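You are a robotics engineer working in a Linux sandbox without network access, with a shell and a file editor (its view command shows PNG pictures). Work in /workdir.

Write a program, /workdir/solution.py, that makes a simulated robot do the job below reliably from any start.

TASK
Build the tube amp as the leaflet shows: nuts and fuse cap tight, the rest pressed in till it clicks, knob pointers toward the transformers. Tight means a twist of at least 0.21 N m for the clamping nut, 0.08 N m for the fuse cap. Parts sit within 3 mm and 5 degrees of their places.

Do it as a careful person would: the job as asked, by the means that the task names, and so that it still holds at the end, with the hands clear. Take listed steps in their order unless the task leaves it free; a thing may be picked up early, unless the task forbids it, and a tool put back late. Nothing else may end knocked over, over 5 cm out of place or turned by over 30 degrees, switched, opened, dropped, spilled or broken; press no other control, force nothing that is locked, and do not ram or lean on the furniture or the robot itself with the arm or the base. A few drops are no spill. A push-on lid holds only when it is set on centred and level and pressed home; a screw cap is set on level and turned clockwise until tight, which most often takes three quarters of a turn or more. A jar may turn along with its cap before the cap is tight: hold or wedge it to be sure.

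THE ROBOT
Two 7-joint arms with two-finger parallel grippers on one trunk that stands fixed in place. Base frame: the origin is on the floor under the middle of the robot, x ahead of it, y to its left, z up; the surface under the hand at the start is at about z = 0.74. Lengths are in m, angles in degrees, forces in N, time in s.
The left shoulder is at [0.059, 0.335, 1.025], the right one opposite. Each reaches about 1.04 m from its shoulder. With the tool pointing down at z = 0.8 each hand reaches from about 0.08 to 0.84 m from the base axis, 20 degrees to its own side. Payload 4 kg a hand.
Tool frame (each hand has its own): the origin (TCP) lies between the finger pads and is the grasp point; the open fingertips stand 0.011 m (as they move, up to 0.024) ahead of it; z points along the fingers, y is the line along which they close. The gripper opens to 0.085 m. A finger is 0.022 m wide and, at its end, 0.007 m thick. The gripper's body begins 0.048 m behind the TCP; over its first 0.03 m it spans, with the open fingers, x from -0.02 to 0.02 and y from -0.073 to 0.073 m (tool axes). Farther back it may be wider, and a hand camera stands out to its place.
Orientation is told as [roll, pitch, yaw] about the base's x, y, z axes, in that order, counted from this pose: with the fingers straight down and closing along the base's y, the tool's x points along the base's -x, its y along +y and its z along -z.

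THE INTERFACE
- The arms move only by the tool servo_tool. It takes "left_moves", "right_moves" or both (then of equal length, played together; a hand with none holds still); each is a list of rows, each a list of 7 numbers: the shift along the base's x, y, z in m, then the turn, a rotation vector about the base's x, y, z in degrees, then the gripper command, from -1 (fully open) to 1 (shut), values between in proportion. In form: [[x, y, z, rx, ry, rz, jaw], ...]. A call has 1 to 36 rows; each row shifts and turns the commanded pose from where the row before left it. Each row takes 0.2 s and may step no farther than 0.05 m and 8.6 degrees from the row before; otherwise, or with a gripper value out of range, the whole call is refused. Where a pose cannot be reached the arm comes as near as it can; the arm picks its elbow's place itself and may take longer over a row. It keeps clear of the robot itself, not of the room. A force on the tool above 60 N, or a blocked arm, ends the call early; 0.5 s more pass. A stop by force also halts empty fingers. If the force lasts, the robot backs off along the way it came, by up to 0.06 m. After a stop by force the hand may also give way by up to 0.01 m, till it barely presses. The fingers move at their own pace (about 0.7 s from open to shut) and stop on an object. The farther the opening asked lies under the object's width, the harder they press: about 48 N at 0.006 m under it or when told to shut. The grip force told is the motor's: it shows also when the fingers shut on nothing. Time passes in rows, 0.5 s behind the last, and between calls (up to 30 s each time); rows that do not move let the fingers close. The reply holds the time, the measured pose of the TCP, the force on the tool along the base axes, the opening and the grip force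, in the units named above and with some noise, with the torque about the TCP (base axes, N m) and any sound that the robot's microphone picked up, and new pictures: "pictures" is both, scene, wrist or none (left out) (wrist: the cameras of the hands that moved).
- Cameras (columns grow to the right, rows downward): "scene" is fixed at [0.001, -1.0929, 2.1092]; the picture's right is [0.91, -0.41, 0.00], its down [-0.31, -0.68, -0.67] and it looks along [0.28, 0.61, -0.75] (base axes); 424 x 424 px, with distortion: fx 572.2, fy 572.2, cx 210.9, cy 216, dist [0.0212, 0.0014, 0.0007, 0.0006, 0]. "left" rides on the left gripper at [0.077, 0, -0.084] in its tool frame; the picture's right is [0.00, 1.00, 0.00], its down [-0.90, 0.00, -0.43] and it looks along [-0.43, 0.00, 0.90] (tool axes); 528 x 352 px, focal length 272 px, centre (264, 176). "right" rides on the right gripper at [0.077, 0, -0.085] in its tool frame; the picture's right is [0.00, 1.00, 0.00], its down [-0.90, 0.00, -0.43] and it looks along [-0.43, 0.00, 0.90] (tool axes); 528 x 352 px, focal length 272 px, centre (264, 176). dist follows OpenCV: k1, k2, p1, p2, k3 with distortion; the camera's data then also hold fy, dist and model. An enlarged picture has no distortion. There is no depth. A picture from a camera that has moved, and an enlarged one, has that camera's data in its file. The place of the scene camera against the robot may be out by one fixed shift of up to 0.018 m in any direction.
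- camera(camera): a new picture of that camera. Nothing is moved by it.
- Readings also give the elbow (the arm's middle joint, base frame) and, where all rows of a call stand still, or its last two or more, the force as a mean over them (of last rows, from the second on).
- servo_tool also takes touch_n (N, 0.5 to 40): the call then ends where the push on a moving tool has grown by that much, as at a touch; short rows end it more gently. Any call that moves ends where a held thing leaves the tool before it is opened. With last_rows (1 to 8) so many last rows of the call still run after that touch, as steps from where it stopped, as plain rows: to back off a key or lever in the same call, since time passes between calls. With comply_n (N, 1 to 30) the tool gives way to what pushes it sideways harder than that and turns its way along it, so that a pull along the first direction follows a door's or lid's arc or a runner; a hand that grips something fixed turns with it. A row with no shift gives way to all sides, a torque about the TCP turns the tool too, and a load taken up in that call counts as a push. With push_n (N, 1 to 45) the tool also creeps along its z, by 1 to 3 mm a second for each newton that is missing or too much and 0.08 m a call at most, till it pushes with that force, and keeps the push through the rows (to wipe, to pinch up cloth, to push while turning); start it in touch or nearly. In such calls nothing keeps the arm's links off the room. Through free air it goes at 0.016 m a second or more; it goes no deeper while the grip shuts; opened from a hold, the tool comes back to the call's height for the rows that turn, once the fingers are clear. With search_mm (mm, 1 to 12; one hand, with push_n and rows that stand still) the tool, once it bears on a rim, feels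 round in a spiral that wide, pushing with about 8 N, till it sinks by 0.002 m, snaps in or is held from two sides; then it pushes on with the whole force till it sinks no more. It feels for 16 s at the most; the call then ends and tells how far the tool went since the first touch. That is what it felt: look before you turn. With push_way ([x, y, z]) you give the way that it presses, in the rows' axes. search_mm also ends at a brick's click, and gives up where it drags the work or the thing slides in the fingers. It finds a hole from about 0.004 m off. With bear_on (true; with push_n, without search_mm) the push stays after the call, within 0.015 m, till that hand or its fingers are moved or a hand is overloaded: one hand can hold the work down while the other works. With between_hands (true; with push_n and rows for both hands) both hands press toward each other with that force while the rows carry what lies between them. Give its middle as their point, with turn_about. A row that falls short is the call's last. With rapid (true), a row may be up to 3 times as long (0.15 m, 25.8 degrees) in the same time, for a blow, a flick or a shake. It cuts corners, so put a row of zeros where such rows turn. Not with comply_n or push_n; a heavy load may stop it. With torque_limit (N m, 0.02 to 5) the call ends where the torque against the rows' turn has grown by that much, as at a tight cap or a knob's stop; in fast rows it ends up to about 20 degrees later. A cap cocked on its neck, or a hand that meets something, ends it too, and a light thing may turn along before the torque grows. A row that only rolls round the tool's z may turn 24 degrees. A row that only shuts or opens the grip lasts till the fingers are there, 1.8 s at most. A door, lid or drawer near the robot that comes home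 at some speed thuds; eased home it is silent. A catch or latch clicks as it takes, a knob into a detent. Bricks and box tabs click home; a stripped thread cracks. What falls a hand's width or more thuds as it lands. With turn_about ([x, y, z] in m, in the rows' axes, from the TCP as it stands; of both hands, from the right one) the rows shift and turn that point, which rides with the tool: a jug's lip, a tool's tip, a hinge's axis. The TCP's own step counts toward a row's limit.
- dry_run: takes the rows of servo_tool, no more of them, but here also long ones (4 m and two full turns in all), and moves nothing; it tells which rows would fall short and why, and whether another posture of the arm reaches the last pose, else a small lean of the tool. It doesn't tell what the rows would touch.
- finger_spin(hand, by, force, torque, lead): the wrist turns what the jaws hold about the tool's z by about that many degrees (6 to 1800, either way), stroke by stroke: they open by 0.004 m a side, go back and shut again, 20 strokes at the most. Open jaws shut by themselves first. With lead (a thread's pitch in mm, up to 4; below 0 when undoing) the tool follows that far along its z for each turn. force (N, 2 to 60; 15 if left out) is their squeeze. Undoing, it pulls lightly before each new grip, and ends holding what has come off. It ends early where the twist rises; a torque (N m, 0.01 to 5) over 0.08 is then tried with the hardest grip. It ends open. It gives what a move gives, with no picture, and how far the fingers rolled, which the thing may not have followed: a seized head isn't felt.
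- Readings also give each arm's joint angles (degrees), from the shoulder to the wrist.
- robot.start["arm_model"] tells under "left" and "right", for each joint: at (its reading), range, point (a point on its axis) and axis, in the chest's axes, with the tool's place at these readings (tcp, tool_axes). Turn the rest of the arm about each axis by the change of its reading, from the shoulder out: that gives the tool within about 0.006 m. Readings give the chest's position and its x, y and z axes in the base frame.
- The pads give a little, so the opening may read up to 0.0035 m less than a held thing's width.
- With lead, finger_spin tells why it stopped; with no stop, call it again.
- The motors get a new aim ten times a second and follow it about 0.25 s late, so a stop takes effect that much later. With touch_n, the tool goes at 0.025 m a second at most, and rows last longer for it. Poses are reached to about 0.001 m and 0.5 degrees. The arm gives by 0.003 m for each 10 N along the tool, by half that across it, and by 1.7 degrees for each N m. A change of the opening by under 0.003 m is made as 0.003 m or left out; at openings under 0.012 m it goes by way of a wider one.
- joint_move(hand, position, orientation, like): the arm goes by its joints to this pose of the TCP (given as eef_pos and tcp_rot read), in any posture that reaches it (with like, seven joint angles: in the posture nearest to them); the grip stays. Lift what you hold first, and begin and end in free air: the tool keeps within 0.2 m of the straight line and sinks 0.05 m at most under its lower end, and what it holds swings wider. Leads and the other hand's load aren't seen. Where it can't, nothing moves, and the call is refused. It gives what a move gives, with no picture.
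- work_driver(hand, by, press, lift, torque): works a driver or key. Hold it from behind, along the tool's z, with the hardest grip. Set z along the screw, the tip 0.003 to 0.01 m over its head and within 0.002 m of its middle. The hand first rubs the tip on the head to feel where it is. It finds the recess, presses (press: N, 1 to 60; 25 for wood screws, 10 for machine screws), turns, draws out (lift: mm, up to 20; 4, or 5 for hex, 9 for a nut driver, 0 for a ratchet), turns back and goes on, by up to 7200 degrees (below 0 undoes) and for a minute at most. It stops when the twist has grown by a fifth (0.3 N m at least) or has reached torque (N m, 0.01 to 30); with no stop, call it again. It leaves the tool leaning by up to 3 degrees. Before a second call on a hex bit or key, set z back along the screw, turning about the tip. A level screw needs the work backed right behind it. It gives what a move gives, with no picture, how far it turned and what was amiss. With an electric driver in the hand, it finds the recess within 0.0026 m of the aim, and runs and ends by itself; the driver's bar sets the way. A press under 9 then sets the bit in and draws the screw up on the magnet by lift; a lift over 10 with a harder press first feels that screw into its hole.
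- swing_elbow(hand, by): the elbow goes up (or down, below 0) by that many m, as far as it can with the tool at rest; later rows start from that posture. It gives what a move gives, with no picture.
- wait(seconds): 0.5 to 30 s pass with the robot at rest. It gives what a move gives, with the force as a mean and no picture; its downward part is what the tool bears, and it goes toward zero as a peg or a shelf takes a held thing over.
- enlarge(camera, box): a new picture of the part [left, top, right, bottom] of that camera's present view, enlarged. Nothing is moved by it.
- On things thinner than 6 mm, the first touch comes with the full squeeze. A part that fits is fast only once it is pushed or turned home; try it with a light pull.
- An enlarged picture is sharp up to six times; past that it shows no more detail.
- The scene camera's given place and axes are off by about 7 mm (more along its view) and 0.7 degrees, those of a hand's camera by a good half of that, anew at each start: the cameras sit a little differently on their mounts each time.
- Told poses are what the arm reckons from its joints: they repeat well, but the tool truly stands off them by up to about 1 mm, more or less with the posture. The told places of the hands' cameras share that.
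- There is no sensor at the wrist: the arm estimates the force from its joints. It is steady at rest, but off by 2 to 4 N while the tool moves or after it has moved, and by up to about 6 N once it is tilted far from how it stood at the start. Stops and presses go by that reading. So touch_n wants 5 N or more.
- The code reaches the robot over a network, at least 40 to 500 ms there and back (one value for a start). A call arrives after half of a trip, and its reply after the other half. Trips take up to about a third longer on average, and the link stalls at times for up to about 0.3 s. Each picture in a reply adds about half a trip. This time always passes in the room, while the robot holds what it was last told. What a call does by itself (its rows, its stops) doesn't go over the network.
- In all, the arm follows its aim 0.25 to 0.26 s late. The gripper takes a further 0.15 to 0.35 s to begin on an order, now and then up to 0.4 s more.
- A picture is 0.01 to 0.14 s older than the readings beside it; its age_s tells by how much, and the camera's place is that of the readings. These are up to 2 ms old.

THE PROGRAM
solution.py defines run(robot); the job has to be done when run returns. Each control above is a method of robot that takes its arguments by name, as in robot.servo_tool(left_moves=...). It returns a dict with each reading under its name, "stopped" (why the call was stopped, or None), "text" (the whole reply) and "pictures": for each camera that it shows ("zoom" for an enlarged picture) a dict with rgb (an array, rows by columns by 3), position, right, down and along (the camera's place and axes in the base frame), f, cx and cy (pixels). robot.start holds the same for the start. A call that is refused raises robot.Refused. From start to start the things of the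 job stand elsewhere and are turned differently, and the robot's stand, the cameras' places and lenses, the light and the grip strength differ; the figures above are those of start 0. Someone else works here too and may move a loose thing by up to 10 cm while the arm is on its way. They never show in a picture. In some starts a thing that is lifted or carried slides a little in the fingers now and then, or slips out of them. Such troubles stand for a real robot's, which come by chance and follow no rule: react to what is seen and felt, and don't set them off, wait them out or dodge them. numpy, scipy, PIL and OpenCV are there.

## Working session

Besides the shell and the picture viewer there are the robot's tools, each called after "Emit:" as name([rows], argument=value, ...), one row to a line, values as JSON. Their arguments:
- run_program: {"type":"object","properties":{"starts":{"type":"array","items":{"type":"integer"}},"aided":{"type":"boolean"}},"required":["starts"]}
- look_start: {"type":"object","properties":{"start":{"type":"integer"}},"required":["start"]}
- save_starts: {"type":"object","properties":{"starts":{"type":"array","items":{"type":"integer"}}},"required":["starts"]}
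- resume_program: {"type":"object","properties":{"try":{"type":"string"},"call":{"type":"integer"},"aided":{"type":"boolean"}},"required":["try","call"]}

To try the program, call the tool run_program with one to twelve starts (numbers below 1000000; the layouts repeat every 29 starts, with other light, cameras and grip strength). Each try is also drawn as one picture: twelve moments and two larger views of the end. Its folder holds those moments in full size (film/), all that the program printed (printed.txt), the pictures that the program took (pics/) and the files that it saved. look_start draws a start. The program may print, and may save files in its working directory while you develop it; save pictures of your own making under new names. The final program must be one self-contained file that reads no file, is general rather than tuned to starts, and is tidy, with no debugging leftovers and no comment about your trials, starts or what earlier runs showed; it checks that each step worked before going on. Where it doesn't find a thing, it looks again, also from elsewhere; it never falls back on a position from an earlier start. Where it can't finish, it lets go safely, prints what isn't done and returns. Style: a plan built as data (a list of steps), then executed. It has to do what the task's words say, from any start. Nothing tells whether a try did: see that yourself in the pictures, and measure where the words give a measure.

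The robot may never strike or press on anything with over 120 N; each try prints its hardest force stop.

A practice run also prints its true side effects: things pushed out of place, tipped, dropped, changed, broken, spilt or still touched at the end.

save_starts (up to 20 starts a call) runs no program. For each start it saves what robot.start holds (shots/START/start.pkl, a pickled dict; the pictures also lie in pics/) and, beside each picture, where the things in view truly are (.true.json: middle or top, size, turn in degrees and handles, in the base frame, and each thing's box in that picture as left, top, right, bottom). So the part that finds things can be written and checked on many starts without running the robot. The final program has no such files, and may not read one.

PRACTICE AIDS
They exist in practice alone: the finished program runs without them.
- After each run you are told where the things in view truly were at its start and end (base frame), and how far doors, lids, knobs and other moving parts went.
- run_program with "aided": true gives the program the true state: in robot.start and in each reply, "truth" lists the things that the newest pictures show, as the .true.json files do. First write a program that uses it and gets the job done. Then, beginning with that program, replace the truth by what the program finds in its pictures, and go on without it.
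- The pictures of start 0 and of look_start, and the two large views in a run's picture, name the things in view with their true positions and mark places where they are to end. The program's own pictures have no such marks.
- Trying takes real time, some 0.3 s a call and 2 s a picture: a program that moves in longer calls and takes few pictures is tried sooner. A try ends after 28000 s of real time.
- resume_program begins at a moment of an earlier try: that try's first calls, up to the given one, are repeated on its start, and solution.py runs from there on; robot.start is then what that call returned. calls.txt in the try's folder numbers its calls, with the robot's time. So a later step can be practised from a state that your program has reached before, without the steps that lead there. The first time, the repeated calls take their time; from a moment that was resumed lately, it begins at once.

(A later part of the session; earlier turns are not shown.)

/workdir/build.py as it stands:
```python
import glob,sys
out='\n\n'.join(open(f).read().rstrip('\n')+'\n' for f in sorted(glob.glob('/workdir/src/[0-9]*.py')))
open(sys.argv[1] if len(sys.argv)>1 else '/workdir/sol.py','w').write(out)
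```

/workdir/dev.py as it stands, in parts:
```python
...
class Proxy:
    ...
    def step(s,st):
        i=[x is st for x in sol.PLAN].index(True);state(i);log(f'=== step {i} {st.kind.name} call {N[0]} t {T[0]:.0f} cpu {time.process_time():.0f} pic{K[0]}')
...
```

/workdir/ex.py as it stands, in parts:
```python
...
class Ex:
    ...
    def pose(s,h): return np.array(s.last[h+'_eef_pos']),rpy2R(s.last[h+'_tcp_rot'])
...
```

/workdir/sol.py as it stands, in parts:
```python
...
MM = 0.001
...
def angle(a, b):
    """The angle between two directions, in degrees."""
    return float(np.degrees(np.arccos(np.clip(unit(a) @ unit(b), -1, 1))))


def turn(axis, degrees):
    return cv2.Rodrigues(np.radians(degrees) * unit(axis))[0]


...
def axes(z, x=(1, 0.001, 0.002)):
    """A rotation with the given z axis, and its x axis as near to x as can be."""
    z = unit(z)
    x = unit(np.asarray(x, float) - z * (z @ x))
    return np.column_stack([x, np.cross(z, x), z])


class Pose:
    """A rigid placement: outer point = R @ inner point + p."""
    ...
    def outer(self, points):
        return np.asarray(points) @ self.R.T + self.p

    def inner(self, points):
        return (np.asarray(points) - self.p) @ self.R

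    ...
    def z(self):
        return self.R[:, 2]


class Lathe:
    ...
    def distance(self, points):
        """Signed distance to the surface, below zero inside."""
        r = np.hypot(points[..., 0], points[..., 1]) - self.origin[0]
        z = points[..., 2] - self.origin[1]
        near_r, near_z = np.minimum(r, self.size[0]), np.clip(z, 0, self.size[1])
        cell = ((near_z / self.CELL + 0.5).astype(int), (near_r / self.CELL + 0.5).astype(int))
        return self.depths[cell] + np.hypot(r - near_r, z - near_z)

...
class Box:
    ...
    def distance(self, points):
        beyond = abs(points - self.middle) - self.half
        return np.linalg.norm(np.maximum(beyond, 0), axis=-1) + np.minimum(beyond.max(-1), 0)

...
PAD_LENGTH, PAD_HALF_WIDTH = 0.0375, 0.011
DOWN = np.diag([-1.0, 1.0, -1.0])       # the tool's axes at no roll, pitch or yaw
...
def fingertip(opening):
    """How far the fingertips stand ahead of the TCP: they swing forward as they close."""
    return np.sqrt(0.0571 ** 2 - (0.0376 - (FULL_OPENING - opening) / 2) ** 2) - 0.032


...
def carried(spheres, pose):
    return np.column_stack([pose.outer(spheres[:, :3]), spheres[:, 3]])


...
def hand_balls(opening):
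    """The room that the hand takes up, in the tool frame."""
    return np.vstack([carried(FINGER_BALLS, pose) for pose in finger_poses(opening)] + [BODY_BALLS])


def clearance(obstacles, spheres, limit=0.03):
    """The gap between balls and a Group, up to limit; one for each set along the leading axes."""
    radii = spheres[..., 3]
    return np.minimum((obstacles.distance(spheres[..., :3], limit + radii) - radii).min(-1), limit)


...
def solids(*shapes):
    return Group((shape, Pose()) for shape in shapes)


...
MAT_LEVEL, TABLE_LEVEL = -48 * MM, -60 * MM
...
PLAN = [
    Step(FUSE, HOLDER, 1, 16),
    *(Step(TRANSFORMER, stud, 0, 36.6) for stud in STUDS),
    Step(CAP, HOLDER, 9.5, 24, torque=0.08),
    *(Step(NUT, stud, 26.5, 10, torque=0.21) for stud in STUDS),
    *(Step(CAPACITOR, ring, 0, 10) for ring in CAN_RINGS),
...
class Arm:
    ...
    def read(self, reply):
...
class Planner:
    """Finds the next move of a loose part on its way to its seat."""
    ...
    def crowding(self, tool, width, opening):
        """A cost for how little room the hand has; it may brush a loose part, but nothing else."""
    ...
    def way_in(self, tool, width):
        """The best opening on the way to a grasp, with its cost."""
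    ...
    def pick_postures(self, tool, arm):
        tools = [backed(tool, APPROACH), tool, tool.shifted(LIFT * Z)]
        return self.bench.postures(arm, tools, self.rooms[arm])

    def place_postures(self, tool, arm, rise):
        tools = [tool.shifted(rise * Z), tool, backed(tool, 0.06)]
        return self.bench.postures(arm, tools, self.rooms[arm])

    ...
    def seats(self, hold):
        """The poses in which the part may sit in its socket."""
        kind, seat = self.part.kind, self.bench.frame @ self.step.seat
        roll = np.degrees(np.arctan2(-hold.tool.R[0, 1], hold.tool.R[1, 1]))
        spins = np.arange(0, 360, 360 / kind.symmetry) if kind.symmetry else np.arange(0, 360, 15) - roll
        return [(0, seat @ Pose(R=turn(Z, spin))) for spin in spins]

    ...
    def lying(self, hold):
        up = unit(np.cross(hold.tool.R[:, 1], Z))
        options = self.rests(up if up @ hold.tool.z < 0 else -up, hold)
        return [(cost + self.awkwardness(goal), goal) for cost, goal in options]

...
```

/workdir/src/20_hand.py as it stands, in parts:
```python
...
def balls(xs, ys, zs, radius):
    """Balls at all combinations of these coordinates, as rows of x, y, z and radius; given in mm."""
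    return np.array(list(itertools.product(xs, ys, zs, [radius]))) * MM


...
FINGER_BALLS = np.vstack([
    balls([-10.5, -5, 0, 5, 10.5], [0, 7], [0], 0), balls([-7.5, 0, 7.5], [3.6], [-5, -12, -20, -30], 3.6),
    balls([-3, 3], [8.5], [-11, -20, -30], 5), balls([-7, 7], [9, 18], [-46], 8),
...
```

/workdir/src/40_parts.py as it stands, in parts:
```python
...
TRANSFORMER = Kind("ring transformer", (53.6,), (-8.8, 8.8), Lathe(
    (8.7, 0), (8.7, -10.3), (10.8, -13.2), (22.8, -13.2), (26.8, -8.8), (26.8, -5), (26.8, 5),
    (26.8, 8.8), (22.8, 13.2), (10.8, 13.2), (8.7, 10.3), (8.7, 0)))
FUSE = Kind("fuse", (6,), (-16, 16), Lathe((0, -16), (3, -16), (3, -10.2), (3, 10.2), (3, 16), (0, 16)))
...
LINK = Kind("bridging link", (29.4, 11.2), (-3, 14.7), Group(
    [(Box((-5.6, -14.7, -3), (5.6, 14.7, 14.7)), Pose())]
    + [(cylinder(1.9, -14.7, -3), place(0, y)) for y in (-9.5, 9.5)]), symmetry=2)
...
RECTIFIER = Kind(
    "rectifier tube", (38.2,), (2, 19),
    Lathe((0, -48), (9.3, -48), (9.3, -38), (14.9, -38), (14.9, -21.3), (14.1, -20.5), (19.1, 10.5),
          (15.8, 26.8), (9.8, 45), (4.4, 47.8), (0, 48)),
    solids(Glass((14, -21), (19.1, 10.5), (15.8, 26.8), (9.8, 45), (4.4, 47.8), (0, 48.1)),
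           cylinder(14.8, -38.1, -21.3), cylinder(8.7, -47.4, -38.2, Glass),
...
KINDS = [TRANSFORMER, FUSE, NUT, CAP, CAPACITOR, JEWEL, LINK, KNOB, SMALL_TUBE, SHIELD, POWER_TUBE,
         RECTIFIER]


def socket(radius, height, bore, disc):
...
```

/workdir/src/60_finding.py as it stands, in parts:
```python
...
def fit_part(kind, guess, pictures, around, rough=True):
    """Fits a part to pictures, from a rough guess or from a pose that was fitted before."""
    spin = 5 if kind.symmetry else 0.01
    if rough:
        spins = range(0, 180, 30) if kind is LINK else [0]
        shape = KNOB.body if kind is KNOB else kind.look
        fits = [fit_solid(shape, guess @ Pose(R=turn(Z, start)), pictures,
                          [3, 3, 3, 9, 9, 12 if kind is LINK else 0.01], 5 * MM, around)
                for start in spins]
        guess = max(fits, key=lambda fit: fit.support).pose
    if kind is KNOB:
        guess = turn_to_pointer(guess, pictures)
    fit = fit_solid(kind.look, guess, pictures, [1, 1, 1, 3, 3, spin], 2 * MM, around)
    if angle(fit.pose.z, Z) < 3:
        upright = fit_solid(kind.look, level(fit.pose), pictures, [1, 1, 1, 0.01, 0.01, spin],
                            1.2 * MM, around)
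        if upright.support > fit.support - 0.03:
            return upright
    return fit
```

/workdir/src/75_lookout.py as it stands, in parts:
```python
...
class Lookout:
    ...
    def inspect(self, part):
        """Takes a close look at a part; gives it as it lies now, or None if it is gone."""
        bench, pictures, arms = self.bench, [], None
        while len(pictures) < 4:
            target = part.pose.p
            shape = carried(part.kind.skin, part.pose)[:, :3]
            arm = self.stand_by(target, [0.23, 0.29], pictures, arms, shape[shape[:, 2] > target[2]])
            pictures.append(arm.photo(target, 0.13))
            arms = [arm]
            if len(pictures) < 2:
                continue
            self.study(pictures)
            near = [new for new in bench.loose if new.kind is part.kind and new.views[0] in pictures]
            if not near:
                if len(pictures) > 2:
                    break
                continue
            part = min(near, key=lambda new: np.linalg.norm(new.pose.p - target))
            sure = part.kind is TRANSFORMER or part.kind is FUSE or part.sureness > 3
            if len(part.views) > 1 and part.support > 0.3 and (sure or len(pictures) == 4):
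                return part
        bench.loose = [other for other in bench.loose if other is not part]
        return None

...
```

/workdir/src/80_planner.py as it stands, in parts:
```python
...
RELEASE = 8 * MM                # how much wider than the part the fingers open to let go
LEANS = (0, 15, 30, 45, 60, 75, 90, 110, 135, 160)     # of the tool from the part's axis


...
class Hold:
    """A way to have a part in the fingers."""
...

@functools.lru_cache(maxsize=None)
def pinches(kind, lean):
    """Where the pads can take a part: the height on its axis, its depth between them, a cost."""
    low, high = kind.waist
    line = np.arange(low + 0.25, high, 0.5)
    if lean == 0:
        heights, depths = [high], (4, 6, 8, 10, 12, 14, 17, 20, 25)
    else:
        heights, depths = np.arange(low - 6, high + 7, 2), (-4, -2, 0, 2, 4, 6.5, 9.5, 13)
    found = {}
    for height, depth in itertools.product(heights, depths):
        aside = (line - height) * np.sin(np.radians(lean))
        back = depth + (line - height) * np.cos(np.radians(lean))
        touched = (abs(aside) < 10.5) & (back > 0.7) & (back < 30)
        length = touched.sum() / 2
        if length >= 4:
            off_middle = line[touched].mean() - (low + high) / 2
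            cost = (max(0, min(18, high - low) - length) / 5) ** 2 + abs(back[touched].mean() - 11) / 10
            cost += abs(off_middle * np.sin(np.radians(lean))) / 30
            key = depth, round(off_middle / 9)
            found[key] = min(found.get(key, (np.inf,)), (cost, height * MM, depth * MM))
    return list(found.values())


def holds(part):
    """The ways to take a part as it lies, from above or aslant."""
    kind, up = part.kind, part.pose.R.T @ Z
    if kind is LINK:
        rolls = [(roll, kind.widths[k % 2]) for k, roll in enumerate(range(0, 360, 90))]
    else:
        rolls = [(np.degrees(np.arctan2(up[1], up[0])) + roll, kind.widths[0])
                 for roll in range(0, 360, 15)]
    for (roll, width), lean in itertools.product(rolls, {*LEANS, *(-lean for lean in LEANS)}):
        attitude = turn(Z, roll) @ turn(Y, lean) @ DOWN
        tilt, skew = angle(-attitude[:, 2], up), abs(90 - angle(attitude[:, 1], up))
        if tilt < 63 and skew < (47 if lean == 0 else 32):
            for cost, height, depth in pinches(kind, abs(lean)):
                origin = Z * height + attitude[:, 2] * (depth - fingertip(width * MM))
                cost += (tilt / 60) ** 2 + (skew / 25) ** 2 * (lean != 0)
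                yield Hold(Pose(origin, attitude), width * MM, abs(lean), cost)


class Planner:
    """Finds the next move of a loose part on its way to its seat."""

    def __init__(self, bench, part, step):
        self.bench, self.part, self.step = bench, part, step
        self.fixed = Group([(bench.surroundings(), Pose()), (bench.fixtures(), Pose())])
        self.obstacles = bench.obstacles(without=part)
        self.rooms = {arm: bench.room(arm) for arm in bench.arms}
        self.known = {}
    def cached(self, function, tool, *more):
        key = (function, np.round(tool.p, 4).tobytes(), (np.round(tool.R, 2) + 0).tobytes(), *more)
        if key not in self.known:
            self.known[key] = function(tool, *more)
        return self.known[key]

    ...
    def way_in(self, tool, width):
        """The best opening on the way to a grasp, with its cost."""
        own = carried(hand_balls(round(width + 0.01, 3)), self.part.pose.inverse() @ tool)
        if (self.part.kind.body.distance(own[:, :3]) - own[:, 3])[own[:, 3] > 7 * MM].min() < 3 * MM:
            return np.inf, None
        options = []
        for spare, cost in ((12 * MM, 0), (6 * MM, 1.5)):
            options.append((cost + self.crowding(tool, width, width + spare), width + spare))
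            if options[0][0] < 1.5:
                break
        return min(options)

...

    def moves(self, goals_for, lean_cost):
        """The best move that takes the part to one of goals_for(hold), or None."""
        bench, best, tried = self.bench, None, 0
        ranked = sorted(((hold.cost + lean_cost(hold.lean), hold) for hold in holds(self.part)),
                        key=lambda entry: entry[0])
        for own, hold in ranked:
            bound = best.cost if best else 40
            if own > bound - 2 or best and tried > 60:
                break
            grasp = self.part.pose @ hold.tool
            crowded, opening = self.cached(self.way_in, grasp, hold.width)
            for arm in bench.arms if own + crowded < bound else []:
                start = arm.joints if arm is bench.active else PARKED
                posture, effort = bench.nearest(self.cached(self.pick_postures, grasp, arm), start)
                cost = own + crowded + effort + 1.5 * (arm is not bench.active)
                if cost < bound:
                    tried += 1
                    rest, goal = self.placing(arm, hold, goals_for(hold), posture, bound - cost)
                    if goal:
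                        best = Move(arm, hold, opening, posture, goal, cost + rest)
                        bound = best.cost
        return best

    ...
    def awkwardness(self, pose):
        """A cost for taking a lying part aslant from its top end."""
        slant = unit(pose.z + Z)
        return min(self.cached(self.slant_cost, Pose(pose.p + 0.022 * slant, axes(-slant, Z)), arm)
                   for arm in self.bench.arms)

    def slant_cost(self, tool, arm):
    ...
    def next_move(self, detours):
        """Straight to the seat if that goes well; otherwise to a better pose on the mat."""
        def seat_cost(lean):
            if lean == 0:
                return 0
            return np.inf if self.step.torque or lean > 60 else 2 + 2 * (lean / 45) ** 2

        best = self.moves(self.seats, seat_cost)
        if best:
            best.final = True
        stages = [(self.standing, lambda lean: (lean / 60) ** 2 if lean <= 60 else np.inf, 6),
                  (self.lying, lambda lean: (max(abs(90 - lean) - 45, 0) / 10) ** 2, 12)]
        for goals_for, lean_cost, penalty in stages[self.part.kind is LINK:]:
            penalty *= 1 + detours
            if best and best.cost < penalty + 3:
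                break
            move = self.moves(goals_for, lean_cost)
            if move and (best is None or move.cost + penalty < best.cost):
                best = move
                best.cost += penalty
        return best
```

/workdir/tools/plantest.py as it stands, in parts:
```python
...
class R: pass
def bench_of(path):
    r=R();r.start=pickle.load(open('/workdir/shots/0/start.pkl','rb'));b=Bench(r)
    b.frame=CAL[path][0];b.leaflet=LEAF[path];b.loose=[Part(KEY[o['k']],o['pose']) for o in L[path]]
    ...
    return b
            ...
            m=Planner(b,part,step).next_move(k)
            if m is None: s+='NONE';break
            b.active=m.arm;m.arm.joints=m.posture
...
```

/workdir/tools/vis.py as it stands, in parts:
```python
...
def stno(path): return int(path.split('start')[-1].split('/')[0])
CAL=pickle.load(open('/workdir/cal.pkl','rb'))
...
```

```bash
cd /workdir; head -6 runs/014_start14/printed.txt; cat net/prep.py net/data.py | head -150
```

```text
wait t385.3 [504.5 -78.3 843.3] w6.4 [0. 1. 3.] 46.1 None []
['stopped', 'text', 't', 'left_eef_pos', 'left_tcp_rot', 'left_force', 'left_mean force', 'left_torque', 'left_width', 'left_gripper_force', 'left_joint angles', 'left_elbow', 'right_eef_pos', 'right_tcp_rot', 'right_force', 'right_mean force', 'right_torque', 'right_width', 'right_gripper_force', 'right_joint angles', 'right_elbow', 'chest position', 'chest axes', 'pictures']
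push10 t387.9 [504.6 -78.5 843.3] w6.4 [-1.  2. 10.] 46.5 None []
wait t389.3 [504.7 -78.5 843.3] w6.4 [-1.  2. 10.] 46.5 None []
wait t390.7 [504.7 -78.5 843.3] w6.4 [-1.  2. 10.] 46.6 None []
up5 t392.4 [504.7 -78.5 843.3] w6.4 [1. 0. 1.] 47.0 None []
import sys;sys.path.insert(0,'/workdir/tools')
from vis import *
NAMES=list(KEY)
def record(p,C,items,st):
    """items: [(class index,pose)]"""
    objs=[]
    for j,(k,pose) in enumerate(items):
        K=KINDS[k]; q=p.eye.inner(pose.p)
        if q[2]<.04: continue
        uv=p.pixels(pose.p);m=K.body.reach*p.f/q[2]
        if not(-m<uv[0]<528+m and -m<uv[1]<352+m): continue
        e=pose.inner(p.eye.p);pts,_=K.body.outline(e,.004);pts=pts[~K.body.hides(pts,e)];pts=pose.outer(pts)
        if k==1: pts=pts[pts[:,2]>pose.p[2]-.004]
        ar=Group([(CHASSIS,C)]+[(KINDS[a].body,b) for i,(a,b) in enumerate(items) if i!=j])
        vis=(p.shows(pts,0)&~ar.hides(pts,p.eye.p)).mean() if len(pts) else 0
        if vis>.08: objs.append(np.r_[k,vis,pose.p,pose.z])
    c=C.outer(MIDDLE_OCTAL.p+Z*.005);pts=c+np.array([[np.cos(a),np.sin(a),0] for a in np.arange(12)*.524])*.017
    vis=p.shows(pts,0).mean()
    if vis>.08: objs.append(np.r_[12,vis*(1 if p.shows(c[None],25)[0] else .4),c,C.R[:,0]])
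    return dict(jpg=cv2.imencode('.jpg',p.rgb[...,::-1],[cv2.IMWRITE_JPEG_QUALITY,94,cv2.IMWRITE_JPEG_SAMPLING_FACTOR,cv2.IMWRITE_JPEG_SAMPLING_FACTOR_444])[1],
        R=p.eye.R,p=p.eye.p,f=p.f,c=p.centre,objs=np.array(objs).reshape(-1,8),st=st,C=(C.p,C.R))
if __name__=='__main__':
    L=pickle.load(open('/workdir/labels.pkl','rb'));DB=[]
    for path in CAL:
        st=stno(path);items=[(NAMES.index(o['k']),o['pose']) for o in L[path]]
        for p in run_pics(path,('wide','zoom','cal','calz','ov')):
            if st==1 and p.side=='left': continue
            DB.append(record(p,CAL[path][0],items,st))
    pickle.dump(DB,open('/workdir/net/db0.pkl','wb'))
    O=np.vstack([d['objs'] for d in DB]);print(len(DB),sum(len(d['jpg']) for d in DB)/1e6,[(int((O[O[:,1]>.5,0]==k).sum())) for k in range(13)])
import numpy as np,cv2,pickle,glob
from nn import NC,NOUT
cv2.setNumThreads(0)
S=137;RES=.00075;n=(S-1)//8+1
def unit(v): return v/np.linalg.norm(v)
def cross(a,b): return np.array([a[1]*b[2]-a[2]*b[1],a[2]*b[0]-a[0]*b[2],a[0]*b[1]-a[1]*b[0]])
def basis(z,x):
    z=unit(z);x=unit(x-z*(z@x));return np.array([x,cross(z,x),z]).T
def warp(d,im,T,B,res,size):
    K=np.array([[d['f'],0,d['c'][0]],[0,d['f'],d['c'][1]],[0,0,1]]);h=res/2
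    H=K@d['R'].T@np.c_[B[:,0]*h,B[:,1]*h,T-d['p']-(size-.5)*h*(B[:,0]+B[:,1])]
    t=cv2.warpPerspective(im,H,(2*size,2*size),flags=cv2.WARP_INVERSE_MAP|cv2.INTER_LINEAR,borderValue=(90,90,90))
    return cv2.resize(t,(size,size),interpolation=cv2.INTER_AREA)
def norm(t):
    x=np.log(t.astype(np.float32)+24);lum=x@np.full(3,1/3,np.float32)
    return 2*(lum-cv2.blur(lum,(81,81)))[...,None]+4*(x-lum[...,None])
gy,gx=np.mgrid[:n,:n].astype(np.float32)
NOISE=np.random.default_rng(0).standard_normal((400,400,3)).astype(np.float32)
def targets(d,T,B,res,objs):
    heat=np.zeros((n,n,NC),np.float32);care=np.ones((n,n,NC),np.float32);reg=[];dist=np.linalg.norm(T-d['p']);hand=np.linalg.det(B)
    for o in objs:
        k=int(o[0]);q=(o[2:5]-d['p'])@B
        if q[2]<.02: continue
        c=(q[:2]/q[2]*dist/res+(S-1)/2)/8
        if c.min()<-4 or c.max()>n+3: continue
        r2=(gx-c[0])**2+(gy-c[1])**2;sc=dist/q[2]*RES/res
        edge=min(c.min(),n-1-c.max())
        if o[1]<.45 or edge<1 or not .62<sc<1.6: care[r2<12,k]=0;continue
        heat[...,k]=np.maximum(heat[...,k],np.exp(-r2/(2*.85**2)))
        if edge>2.5:
            Bo=basis(o[2:5]-d['p'],B[:,0]);Bo[:,1]*=hand;reg.append((k,c,o[5:8]@Bo,r2,o[1],sc))
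    return heat,care,reg
class Data:
    def __init__(s,DB,seed=0):
        s.DB=DB;s.rng=np.random.default_rng(seed);s.by=[[] for _ in range(NC)];s.w=[[] for _ in range(NC)];s.hard=[]
        for i,d in enumerate(DB):
            for j,o in enumerate(d['objs']):
                res=np.linalg.norm(o[2:5]-d['p'])/d['f']*1e3
                if o[1]>.45 and res<1.9:
                    s.by[int(o[0])].append((i,j,(1 if res<.7 else .45 if res<1.25 else .15)*d.get('w',1),o[7]))
        for k in range(NC):
            a=np.array(s.by[k]);b=np.digitize(a[:,3],[-.6,.6,.97]);cnt=np.bincount(b,a[:,2],4)
            w=a[:,2]/np.sqrt(cnt[b]);s.by[k]=a[:,:2].astype(int);s.w[k]=np.cumsum(w/w.sum())
        s.pk=np.cumsum(unit(np.array([.6,.5,1.5,1,1.1,.9,.9,1.2,1.2,1.3,1,.9,.35]))**1);s.pk/=s.pk[-1]
    def crop(s,d,im,T,aug=True):
        r=s.rng;B=basis(T-d['p'],r.standard_normal(3))
        if r.random()<.5 and aug: B[:,1]*=-1
        res=RES*(np.exp(r.normal()*.09) if aug else 1)
        t=warp(d,im,T,B,res,S).astype(np.float32)
        if aug:
            if r.random()<.3: t=cv2.GaussianBlur(t,(0,0),r.uniform(.4,1.1))
            elif r.random()<.2: t+=(t-cv2.GaussianBlur(t,(0,0),1.2))*r.uniform(.2,1)
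            g=t@np.full(3,1/3,np.float32);t=g[...,None]+(t-g[...,None])*np.float32(np.exp(r.normal()*.15))
            if r.random()<.3:
                m=cv2.resize(r.standard_normal((3,3)).astype(np.float32),(S,S),interpolation=cv2.INTER_CUBIC);t*=np.exp(np.tanh(m*r.uniform(1,8))*r.uniform(.05,.3))[...,None].astype(np.float32)
            t=128*(np.maximum(t,0)/128)**np.float32(np.exp(r.normal()*.12))*np.exp(r.normal()*.22+r.normal(size=3)*.055).astype(np.float32)
            a,b=r.integers(0,400-S,2);t+=NOISE[a:a+S,b:b+S]*np.float32(r.random()**2*5);t=np.clip(t,0,255)
        return (norm(t),*targets(d,T,B,res,d['objs']),(d,T))
    def samples(s,aug=True):
        r=s.rng
        while True:
            k=int(np.searchsorted(s.pk,r.random()));i,j=s.by[k][min(len(s.w[k])-1,np.searchsorted(s.w[k],r.random()))];d=s.DB[i];im=cv2.imdecode(d['jpg'],1)[...,::-1].copy();c=d['objs'][j,2:5]
            ray=unit(c-d['p']);T=c+r.uniform(-1,1,3)*(.006 if k>=10 else .015);T=T+ray*(((.765-T[2])/ray[2]) if r.random()<.4 and ray[2]<-.4 and T[2]<.81 else 0)
            yield s.crop(d,im,T,aug)
            if r.random()<.2:
                for _ in range(10):
                    ray=d['R']@np.r_[(r.uniform([0,0],[528,352])-d['c'])/d['f'],1]
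                    if ray[2]/np.linalg.norm(ray)>-.42: continue
                    T=d['p']+ray*(.765-d['p'][2])/ray[2];q=(T-d['C'][0])@d['C'][1]
                    if abs(q[1])<.72 and -.36<q[0]<.45: yield s.crop(d,im,T,aug);break
            if s.hard and r.random()<.1:
                d,T=s.hard[r.integers(len(s.hard))];yield s.crop(d,cv2.imdecode(d['jpg'],1)[...,::-1].copy(),T+r.normal(size=3)*.008,aug)
IU=np.triu_indices(3)
def loss(out,heat,care,reg):
    g=np.zeros_like(out);z=out[...,:NC];p=1/(1+np.exp(-np.clip(z,-30,30)));e=p-heat
    w=care*(np.abs(e)+.15*heat+.02);g[...,:NC]=w*e*1.5
    st=dict(h=[float((care*e*e).sum())],fp=[float((p*care*(heat.max(-1,keepdims=True)*0+heat<.002)).max())])
    for k,c,a,r2,vis,sc in reg:
        m=r2<2.3;w=np.exp(-r2[m]/2);w=(w/w.sum()*(1 if vis>.7 else .5))[:,None];o=out[m][:,NC:];G=np.zeros_like(o)
        e=o[:,:2]-np.c_[c[0]-gx[m],c[1]-gy[m]];ne=np.linalg.norm(e,axis=1,keepdims=True);G[:,:2]=e/np.sqrt(ne**2+.15**2)*.6
        eo=o[:,5:]-np.outer(a,a)[IU];no=np.linalg.norm(eo,axis=1,keepdims=True);G[:,5:]=eo/np.sqrt(no**2+.1**2)*1.2
        v=o[:,2:5];l=v@a
        if k==0: G[:,2:5]=.05*v
        else: G[:,2:5]=(-(1/(1+np.exp(np.clip(l,-30,30)))-.004)[:,None]*a+.04*(v-l[:,None]*a))*1.2
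        g[m,NC:]+=G*w;j=r2[m].argmin()
        st.setdefault('off',[]).append(float(ne[j,0])*6);st.setdefault('ang',[]).append(float(no[j,0])*48)
        if k: st.setdefault('sg',[]).append(float(l[j]<0))
        st.setdefault('cls',[]).append((k,float(p[m][:,k].max()),float(l[j]),float(no[j,0])*48,float(ne[j,0])*6,float(p[m].max(0).argmax()==k)))
    return g,st
```

```bash
cd /workdir; python3 - <<'E'
import re
def sub(f,a,b,cnt=1):
    s=open(f).read(); assert a in s,(f,a); open(f,'w').write(s.replace(a,b,cnt))
# planner: dense pinches with plane prefilter
s=open('src/80_planner.py').read()
i=s.index('@functools.lru_cache(maxsize=None)\ndef pinches'); j=s.index('class Planner:')
s=s[:i]+'''@functools.lru_cache(maxsize=None)
def pinches(kind, lean, face):
    """Where the pads can take a part by faces this wide (mm), the best first.

    Gives the height on its axis, its depth between the pads, a cost, and a number that like ones share.
    """
    low, high = kind.waist
    sine, cosine = np.sin(np.radians(lean)), np.cos(np.radians(lean))
    grid = np.mgrid[low - 8:high + 9, -8:16] if lean else np.mgrid[high:high + 0.5, 4:26]
    height, depth = grid.reshape(2, -1, 1)
    across, along = np.mgrid[-face / 2:face / 2:5j if face else 1j, low + 0.25:high:0.5].reshape(2, -1)
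    back = depth + (along - height) * cosine + across * sine
    touched = (abs((along - height) * sine - across * cosine) < 10.5) & (back > 0.7) & (back < 30)
    length, shares = touched.mean(1) * (high - low), touched / (touched.sum(1)[:, None] + 1e-9)
    off_middle = shares @ along - (low + high) / 2
    cost = (np.maximum(0, min(18, high - low) - length) / 5) ** 2 + abs(off_middle * sine) / 30
    cost += abs((shares * back).sum(1) - 11) / 10
    order = [k for k in cost.argsort() if length[k] >= 4]
    family = depth[order, 0] // 3 * 100 + np.rint(off_middle[order] / 9)
    return height[order, 0] * MM, depth[order, 0] * MM, cost[order], family


def holds(part, leans, upright):
    """The ways to take a part as it lies; upright asks that its foot stay clear of the fingers."""
    kind, up = part.kind, part.pose.R.T @ Z
    if kind is LINK:
        rolls = [(90 * k, kind.widths[k % 2], kind.widths[1 - k % 2]) for k in range(4)]
    else:
        rolls = [(np.degrees(np.arctan2(up[1], up[0])) + roll, kind.widths[0], 0)
                 for roll in range(0, 360, 15)]
    floor = (kind.skin[:, :3] @ up).min()
    for (roll, width, face), lean in itertools.product(rolls, {*leans, *(-lean for lean in leans)}):
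        attitude = turn(Z, roll) @ turn(Y, lean) @ DOWN
        tilt, skew = angle(-attitude[:, 2], up), abs(90 - angle(attitude[:, 1], up))
        if tilt > 63 or skew > (47 if lean == 0 else 32):
            continue
        heights, depths, costs, families = pinches(kind, abs(lean), face)
        tips = np.outer(heights, Z) + np.outer(depths, attitude[:, 2])
        extent = attitude[:, :2] * [PAD_HALF_WIDTH, (width / 2 + 7) * MM]
        clear = tips @ up - abs(up @ extent).sum() > floor + 0.9 * MM
        if upright:
            clear &= tips[:, 2] - abs(Z @ extent).sum() > (kind.waist[0] + 0.9) * MM
        clear = np.flatnonzero(clear)
        for k in clear[np.unique(families[clear], return_index=True)[1]]:
            cost = costs[k] + (tilt / 60) ** 2 + (skew / 25) ** 2 * (lean != 0)
            tool = Pose(tips[k] - attitude[:, 2] * fingertip(width * MM), attitude)
            yield Hold(tool, width * MM, abs(lean), cost)


'''+s[j:]
open('src/80_planner.py','w').write(s)
sub('src/80_planner.py','''    def moves(self, goals_for, lean_cost):
        """The best move that takes the part to one of goals_for(hold), or None."""
        bench, best, tried = self.bench, None, 0
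        ranked = sorted(((hold.cost + lean_cost(hold.lean), hold) for hold in holds(self.part)),
                        key=lambda entry: entry[0])
        for own, hold in ranked:
''','''    def moves(self, goals_for, leans):
        """The best move that takes the part to one of goals_for(hold), or None; leans have costs."""
        bench, best, tried = self.bench, None, 0
        options = holds(self.part, leans, upright=goals_for != self.lying)
        for hold in sorted(options, key=lambda hold: hold.cost + leans[hold.lean]):
            own = hold.cost + leans[hold.lean]
''')
s=open('src/80_planner.py').read()
i=s.index('        def seat_cost(lean):'); j=s.index('            penalty *= 1 + detours')
s=s[:i]+'''        best = self.moves(self.seats, {0: 0} if self.step.torque else SEAT_LEANS)
        if best:
            best.final = True
        stages = [(self.standing, STANDING_LEANS, 6), (self.lying, LYING_LEANS, 12)]
        for goals_for, leans, penalty in stages[self.part.kind is LINK:]:
'''+s[j:].replace('self.moves(goals_for, lean_cost)','self.moves(goals_for, leans)')
s=s.replace('''LEANS = (0, 15, 30, 45, 60, 75, 90, 110, 135, 160)     # of the tool from the part's axis
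''','''
# How far the tool may lean from the part's axis, by where the part is to go, and at what cost.
SEAT_LEANS = {0: 0, 15: 2.2, 30: 2.9, 45: 4, 60: 5.6}
STANDING_LEANS = {0: 0, 15: 0.1, 30: 0.3, 45: 0.6, 60: 1}
LYING_LEANS = {30: 2.3, 45: 0, 60: 0, 75: 0, 90: 0, 110: 0, 135: 0, 150: 2.3}
''')
open('src/80_planner.py','w').write(s)
sub('src/60_finding.py','''    spin = 5 if kind.symmetry else 0.01
    if rough:
''','''    spin = 5 if kind.symmetry else 0.01
    if kind in REVERSIBLE and guess.z[2] < 0:
        guess = guess @ Pose(R=DOWN)
    if rough:
''')
sub('src/40_parts.py','''         RECTIFIER]
''','''         RECTIFIER]
REVERSIBLE = [TRANSFORMER, FUSE]        # alike at both ends
''')
sub('src/75_lookout.py','sure = part.kind is TRANSFORMER or part.kind is FUSE or part.sureness > 3','sure = part.kind in REVERSIBLE or part.sureness > 3')
E
python3 build.py; export OMP_NUM_THREADS=1 OPENBLAS_NUM_THREADS=1; cd tools; timeout 550 python3 plantest.py 0,1,2,3,4,5,6,7,8,9,10,11,12,13,14 | sed -E 's/(fuse|trans|cap|nut|knob|jewel|capac|small|shiel|power|recti):[lr](0|45|30|15)F[0-9] //g'
```

```text
0 11s nut:r60S13 l0F3 nut:r60S13 r0F3 capac:r60F10 capac:r60F8 link:NONEsmall:l60F13 shiel:l45F10 power:l90L16 r45F9 recti:l60F10 
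1 7s nut:r60S14 r0F2 link:NONEknob:l60F11 small:l60F11 small:l60F10 shiel:l45F17 power:l60S15 l0F2 recti:l60F12 
2 9s capac:r60F12 link:NONEsmall:l60F10 small:l60F15 shiel:r60F11 shiel:r90L13 r30F6 power:l45F10 
3 10s link:NONEpower:l90L16 l45F7 power:NONE
4 10s nut:r15S9 r0F2 capac:r45F12 capac:r90L14 r60F8 link:NONEsmall:l60F12 shiel:r45F15 recti:l60F14 
5 13s capac:r60F9 link:NONEsmall:l60F10 shiel:r60F10 power:l90L17 l45F7 recti:l90L15 l45F8 
6 21s fuse:l0S9 l15F12 nut:r90L15 r60S16 l0F3 capac:r60F8 jewel:NONElink:NONEshiel:NONEpower:l60F12 recti:l110L15 l45F8 
7 14s nut:l45S9 l0F2 capac:r60F10 capac:r60L19 r45F7 link:NONEsmall:l45F10 shiel:l90L14 r45F8 shiel:r110L14 r30F8 power:l110L16 l45F7 recti:l60F12 
8 12s nut:l45S11 l0F2 capac:l60F10 capac:r45F10 link:NONEknob:r60S12 r0F3 power:l60F10 power:r60F15 
9 9s capac:r60S12 r0F3 link:NONEsmall:l90L18 r45F9 shiel:r60F15 shiel:r60F9 recti:l110L15 l45F9 
10 10s nut:r60S13 r0F2 link:NONEknob:r110L14 r60F10 small:l90L16 l45F7 shiel:l60F11 power:l60F10 power:NONE
11 12s nut:r45S11 l0F3 capac:r75L26 r45F7 link:NONEsmall:l90L16 l60F8 shiel:l60F10 power:l60F9 recti:l90L14 l60F8 
12 13s cap:r15S9 r0S14 r0S18 r0S24 nut:r135L15 l60S18 l0F3 link:NONEpower:l90L16 l45F7 
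13 8s capac:l60F12 capac:r60F10 link:NONEknob:r110L13 r45F9 small:l90L27 l60F8 small:r45F10 shiel:r60F9 shiel:r60F14 power:l60F12 
14 10s capac:l60F11 link:NONEsmall:l60F9 shiel:r110L15 r45F6 
```

```bash
cd /workdir/tools; export OMP_NUM_THREADS=1 OPENBLAS_NUM_THREADS=1; cat > /tmp/d.py <<'E'
import sys;sys.path.insert(0,'/workdir/tools')
from plantest import *
import sol
path=[p for p in CAL if stno(p)==2][0];b=bench_of(path)
part=[p for p in b.loose if p.kind is LINK][0];step=PLAN[9]
print(b.frame.inner(part.pose.p)*1e3,part.pose.R.round(2))
P=Planner(b,part,step)
H=sorted(holds(part,SEAT_LEANS,True),key=lambda h:h.cost);print(len(H))
for h in H[:20]:
    g=part.pose@h.tool
    print(h.lean,h.width,round(h.cost,1),(h.tool.p*1e3).round(1),P.way_in(g,h.width),[len(P.pick_postures(g,a)[1]) for a in b.arms],[(round(P.crowding(s@h.tool,h.width,h.width+.008),1),[len(P.place_postures(s@h.tool,a,.05)[1]) for a in b.arms]) for _,s in P.seats(h)])
E
python3 /tmp/d.py
```

```text
[ 100.38838317 -192.35974893  -41.37322061] [[-0.01 -0.72  0.69]
 [-0.01 -0.69 -0.72]
 [ 1.   -0.01  0.  ]]
2
60 0.0294 8.4 [22.7 -0.  20.1] (inf, None) [0, 0] [(inf, [0, 0]), (np.float64(0.0), [24, 0])]
60 0.0294 8.4 [22.7  0.  20.1] (inf, None) [0, 0] [(inf, [0, 0]), (np.float64(0.0), [24, 0])]
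```

```bash
cd /workdir; python3 - <<'E'
def sub(f,a,b,cnt=1):
    s=open(f).read(); assert a in s,(f,a); open(f,'w').write(s.replace(a,b,cnt))
sub('src/80_planner.py','np.rint(off_middle[order] / 9)','np.rint(off_middle[order] / (1 if face else 9))')
sub('src/80_planner.py','> (kind.waist[0] + 0.9) * MM','> foot + 0.9 * MM')
sub('src/80_planner.py','''    floor = (kind.skin[:, :3] @ up).min()
''','''    floor, foot = (kind.skin[:, :3] @ up).min(), max(kind.bottom, (kind.waist[0] - 4.5) * MM)
''')
sub('src/20_hand.py','balls([-10.5, -5, 0, 5, 10.5], [0, 7], [0], 0)','balls(np.linspace(-11, 11, 7), [0, 7], [0], 0)')
E
python3 build.py; export OMP_NUM_THREADS=1 OPENBLAS_NUM_THREADS=1; cd tools; sed -i "s/s+='NONE'/s+='NONE '/" plantest.py; timeout 570 python3 plantest.py | sed -E 's/(fuse|trans|cap|nut|knob|jewel|capac|small|shiel|power|recti):[lr](0|45|30|15|60)F(1[0-2]|[0-9]) //g'
```

```text
0 13s nut:r45S14 l0F3 nut:l110L14 r45S20 r0F2 link:NONE small:l60F13 power:l90L16 r45F9 
1 7s nut:r60S14 r0F2 link:NONE shiel:l45F17 power:l60S13 l0F2 
2 10s capac:r60S12 r0F2 link:NONE small:l75L14 l45F7 shiel:r90L13 r30F6 
3 10s link:NONE power:l90L16 l45F7 power:NONE 
4 10s nut:r15S9 r0F2 capac:r90L14 r45F8 link:NONE shiel:l90L16 r45F10 
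5 13s link:NONE power:l90L17 l45F7 recti:l60F15 
6 21s fuse:l0S9 l15F12 nut:r90L15 r45S17 l0F4 jewel:NONE link:NONE shiel:NONE recti:l110L15 l30F7 
7 15s nut:l45S10 l0F2 capac:r60L19 r45F6 link:NONE shiel:l90L14 r45F8 shiel:r110L14 r30F8 power:l110L16 l45F7 
8 12s nut:l45S11 l0F2 link:NONE knob:r60S13 r0F3 power:r60F15 
9 11s capac:r60S12 r0F3 link:NONE small:l90L18 r45F9 shiel:l90L14 r45F9 recti:l110L15 l45F8 
10 10s nut:r60S13 r0F2 link:NONE knob:r110L14 r60F10 small:l90L17 l30F7 power:NONE 
11 13s nut:r45S11 l0F3 capac:r75L26 r45F7 link:NONE small:l90L16 l60F8 recti:l90L14 l45F8 
12 14s cap:r15S9 r0S14 r0S18 r0S24 nut:r135L15 l45S18 l0F3 link:NONE power:l90L16 l45F7 
13 8s link:NONE knob:r110L13 r45F9 small:l90L27 l60F8 shiel:r60F14 
14 9s link:NONE shiel:r110L15 r45F6 
15 13s nut:r60S11 l0F3 capac:r90L16 r45F7 link:NONE small:l60S12 l0F2 recti:r135L15 l45F9 
16 9s capac:r110L15 r45F7 link:NONE small:l110L16 r45F10 power:NONE 
17 9s cap:l60S13 r0F3 nut:r60S10 l0F3 link:NONE shiel:l60F14 power:l110L15 r45F8 
18 12s cap:r60S13 r0F1 nut:l45S9 l0F2 capac:r110L16 r45F7 link:NONE power:r90L14 r30F7 
19 12s link:NONE small:NONE shiel:l60F13 power:l110L16 l45F7 
20 11s nut:l110L14 l45S20 l0F3 link:NONE small:NONE small:NONE shiel:r110L21 r45F8 power:l110L19 l30F8 
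21 12s capac:r110L15 r45F8 capac:r135L15 r45F8 link:NONE small:r110L16 r45F7 small:r135L16 l45F10 power:l90L14 l45F7 
22 17s jewel:NONE link:NONE knob:r60S15 r0F3 small:NONE power:l90L15 l45F7 recti:l110L15 l30F7 
23 9s capac:l60F20 link:NONE 
24 8s link:NONE shiel:r110L14 r45F7 
25 11s link:NONE small:l60F14 
26 15s nut:r60S11 l0F4 nut:l75L16 l45S18 l0F3 link:NONE power:l90L18 l45F8 
27 12s link:NONE small:NONE 
28 19s fuse:r45F24 nut:l45S9 l0F2 capac:r60F13 link:NONE knob:r110L14 r60S17 r0F2 small:l110L16 l30F8 shiel:r60F13 
30 8s nut:r60S14 l0F4 link:NONE knob:r90L13 l30F13 shiel:l45F17 
```

```bash
cd /workdir/tools; export OMP_NUM_THREADS=1 OPENBLAS_NUM_THREADS=1; cat >> /tmp/d.py <<'E'
H=sorted(holds(part,LYING_LEANS,False),key=lambda h:h.cost);print(len(H))
for h in H[:8]:
    g=part.pose@h.tool
    print(h.lean,h.width,round(h.cost,1),(h.tool.p*1e3).round(1),P.way_in(g,h.width),[len(P.pick_postures(g,a)[1]) for a in b.arms])
    s=carried(hand_balls(round(h.width,3)),g);d=P.fixed.distance(s[:,:3])-s[:,3];print(d.min(),s[d.argmin()],d.argmin())
print(P.spots,[round(c,1) for c,g in P.lying(H[0])])
E
python3 /tmp/d.py
```

```text
[ 100.38838317 -192.35974893  -41.37322061] [[-0.01 -0.72  0.69]
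 [-0.01 -0.69 -0.72]
 [ 1.   -0.01  0.  ]]
22
60 0.0294 5.4 [22.7  0.  15.1] (inf, None) [0, 0] [(inf, [0, 0]), (inf, [24, 0])]
60 0.0294 5.4 [22.7 -0.  15.1] (inf, None) [0, 0] [(inf, [0, 0]), (inf, [24, 0])]
45 0.0294 6.1 [20.7 -0.  18.7] (inf, None) [0, 0] [(np.float64(0.0), [0, 0]), (np.float64(0.0), [34, 0])]
45 0.0294 6.1 [20.7 -0.  18.7] (inf, None) [0, 0] [(np.float64(0.0), [0, 0]), (np.float64(0.0), [34, 0])]
60 0.0294 6.4 [22.7  0.  17.1] (inf, None) [0, 0] [(inf, [0, 0]), (inf, [24, 0])]
60 0.0294 6.4 [22.7 -0.  17.1] (inf, None) [0, 0] [(inf, [0, 0]), (inf, [24, 0])]
45 0.0294 7.0 [20.7  0.  20.7] (inf, None) [0, 0] [(np.float64(0.0), [0, 0]), (np.float64(0.0), [34, 0])]
45 0.0294 7.0 [20.7 -0.  20.7] (inf, None) [0, 0] [(np.float64(0.0), [0, 0]), (np.float64(0.0), [34, 0])]
60 0.0294 7.4 [24.5  0.  15.1] (inf, None) [0, 0] [(inf, [0, 0]), (inf, [24, 0])]
60 0.0294 7.4 [24.5 -0.  15.1] (inf, None) [0, 0] [(inf, [0, 0]), (inf, [24, 0])]
45 0.0294 7.6 [22.1 -0.  19.1] (inf, None) [0, 0] [(np.float64(0.0), [0, 0]), (np.float64(0.0), [34, 0])]
45 0.0294 7.6 [22.1 -0.  19.1] (inf, None) [0, 0] [(np.float64(0.0), [0, 0]), (np.float64(0.0), [34, 0])]
60 0.0294 7.7 [23.6  0.  17.6] (inf, None) [0, 0] [(inf, [0, 0]), (np.float64(0.2), [24, 0])]
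60 0.0294 7.7 [23.6 -0.  17.6] (inf, None) [0, 0] [(inf, [0, 0]), (np.float64(0.2), [24, 0])]
60 0.0294 7.8 [24.5  0.  16.1] (inf, None) [0, 0] [(inf, [0, 0]), (np.float64(0.6), [24, 0])]
60 0.0294 7.8 [24.5 -0.  16.1] (inf, None) [0, 0] [(inf, [0, 0]), (np.float64(0.6), [24, 0])]
45 0.0294 8.1 [22.1 -0.  20.1] (inf, None) [0, 0] [(np.float64(0.0), [0, 0]), (np.float64(0.0), [34, 0])]
45 0.0294 8.1 [22.1 -0.  20.1] (inf, None) [0, 0] [(np.float64(0.0), [0, 0]), (np.float64(0.0), [34, 0])]
45 0.0294 8.3 [20.7 -0.  22.7] (inf, None) [0, 0] [(np.float64(0.0), [0, 0]), (np.float64(0.0), [34, 0])]
45 0.0294 8.3 [20.7  0.  22.7] (inf, None) [0, 0] [(np.float64(0.0), [0, 0]), (np.float64(0.0), [34, 0])]
264
90 0.0294 1.1 [20.3  0.   6. ] (inf, None) [0, 67]
-0.028000000000000004 [ 0.64140468 -0.2414221   1.05920792  0.058     ] 87
90 0.0294 1.1 [20.3 -0.   6. ] (inf, None) [0, 67]
-0.028000000000000004 [ 0.64140468 -0.2414221   1.05920792  0.058     ] 87
90 0.0294 1.3 [20.3  0.   3. ] (inf, None) [0, 67]
-0.028000000000000004 [ 0.63933386 -0.23925145  1.05920376  0.058     ] 87
90 0.0294 1.3 [20.3 -0.   3. ] (inf, None) [0, 67]
-0.028000000000000004 [ 0.63933386 -0.23925145  1.05920376  0.058     ] 87
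90 0.0294 1.5 [20.3  0.   9. ] (inf, None) [0, 69]
-0.028000000000000004 [ 0.64347549 -0.24359275  1.05921207  0.058     ] 87
90 0.0294 1.5 [20.3 -0.   9. ] (inf, None) [0, 69]
-0.028000000000000004 [ 0.64347549 -0.24359275  1.05921207  0.058     ] 87
90 0.0294 2.0 [20.3  0.   1. ] (inf, None) [0, 67]
-0.028000000000000004 [ 0.63795332 -0.23780436  1.05920099  0.058     ] 87
90 0.0294 2.0 [20.3 -0.   1. ] (inf, None) [0, 67]
-0.028000000000000004 [ 0.63795332 -0.23780436  1.05920099  0.058     ] 87
[(np.float64(0.5468316169099102), array([ 0.4933237 , -0.3347965 ,  0.75255181])), (np.float64(0.6561571086692296), array([ 0.47203673, -0.26133321,  0.75255181])), (np.float64(0.9438465167193587), array([ 0.62149964, -0.24865213,  0.75255181]))] [np.float64(inf), np.float64(inf), np.float64(inf), np.float64(inf), np.float64(inf), np.float64(inf), np.float64(inf), np.float64(inf), np.float64(inf), np.float64(inf), np.float64(inf), np.float64(inf), np.float64(inf), np.float64(inf), np.float64(inf), np.float64(inf), np.float64(inf), np.float64(inf), np.float64(inf), np.float64(inf), np.float64(inf), np.float64(inf), np.float64(inf), np.float64(inf), np.float64(inf), np.float64(inf), np.float64(inf), np.float64(inf), np.float64(inf), np.float64(inf), np.float64(inf), np.float64(inf), np.float64(inf), np.float64(inf), np.float64(inf), np.float64(inf)]
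```

```bash
cd /workdir; python3 - <<'E'
def sub(f,a,b,cnt=1):
    s=open(f).read(); assert a in s,(f,a); open(f,'w').write(s.replace(a,b,cnt))
sub('src/80_planner.py','''        if (self.part.kind.body.distance(own[:, :3]) - own[:, 3])[own[:, 3] > 7 * MM].min() < 3 * MM:
''','''        if clearance(solids(self.part.kind.body), own[own[:, 3] > 7 * MM]) < 3 * MM:
''')
sub('src/80_planner.py','''        return min(self.cached(self.slant_cost, Pose(pose.p + 0.022 * slant, axes(-slant, Z)), arm)
                   for arm in self.bench.arms)
''','''        lack = self.bench.frame.p[2] + MAT_LEVEL + 0.031 - pose.p[2]
        tool = Pose(pose.p + slant * lack / slant[2], axes(-slant, Z))
        return min(self.cached(self.slant_cost, tool, arm) for arm in self.bench.arms)
''')
E
python3 build.py; export OMP_NUM_THREADS=1 OPENBLAS_NUM_THREADS=1; cd tools; timeout 570 python3 plantest.py | sed -E 's/(fuse|trans|cap|nut|knob|jewel|capac|small|shiel|power|recti):[lr](0|45|30|15|60)F(1[0-2]|[0-9]) //g; s/(fuse|trans|cap|nut|knob|jewel|capac|small|shiel|power|recti):[lr][0-9]+[LS]1?[0-9] [lr][0-9]+F(1[0-2]|[0-9]) //g'; tail -2 ../net/t1.log
```

```text
0 14s nut:l110L14 r45S20 r0F2 link:r135L25 r45F12 small:l60F13 
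1 8s link:r90L15 r45F13 shiel:l45F17 
2 12s link:r90L15 r90L26 r90L37 r90L49 
3 11s link:r90L15 r45F16 power:NONE 
4 10s link:r45F14 
5 13s link:r45F14 recti:l60F15 
6 22s nut:r90L15 r45S17 l0F4 jewel:r90L14 r90L25 r90L37 r90L49 link:NONE shiel:NONE 
7 16s capac:r60L20 r45F6 link:r45F15 
8 13s link:l45F11 power:r60F15 
9 13s link:r90L15 r90L26 r90L38 r90L50 
10 11s link:r75L24 r90L27 r90L37 r90L49 power:NONE 
11 14s capac:r75L26 r45F7 link:r90L14 r90L25 r90L37 r90L49 
12 15s cap:r15S9 r0S14 r0S18 r0S24 nut:r135L15 l45S18 l0F3 link:r90L15 r45F13 
13 10s link:r90L15 r90L25 r90L37 r90L49 small:l90L27 l60F8 shiel:r60F14 
14 11s link:r90L17 r90L26 r90L37 r90L49 
15 14s link:r90L19 l45F14 
16 10s link:r90L15 r45F15 power:NONE 
17 10s link:r90L15 r45F14 shiel:l60F14 
18 14s link:r135L23 r45F14 
19 13s link:r90L15 r45F14 shiel:l60F13 
20 12s nut:l110L14 l45S20 l0F3 link:l45F15 small:NONE small:NONE shiel:r110L21 r45F8 
21 12s link:r90L15 r90L27 r90L38 r90L50 
22 16s jewel:l135L19 r75L27 r90L37 r90L49 link:r90L15 l45F15 
23 10s capac:l60F20 link:l90L16 l90L26 l90L37 l90L49 
24 8s link:r90L15 r90L26 r90L37 r90L49 
25 11s link:l45F13 small:l60F14 
26 15s nut:l75L16 l45S18 l0F3 link:r90L15 r45F14 
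27 10s link:r90L15 l45F14 
28 19s fuse:r45F24 capac:r60F13 link:r135L19 r45F14 knob:r110L14 r60S17 r0F2 shiel:r60F13 
30 9s link:r45F14 knob:r90L14 r45S18 l0F4 shiel:l45F17 
13000 4282s h 0.204 fp 0.058 off 1.229 ang 8.704 sg 0.025 | val h 0.164 fp 0.037 off 1.008 ang 7.663 sg 0.029
14000 4608s h 0.177 fp 0.049 off 1.166 ang 8.061 sg 0.021 | val h 0.126 fp 0.027 off 0.994 ang 6.961 sg 0.029
```

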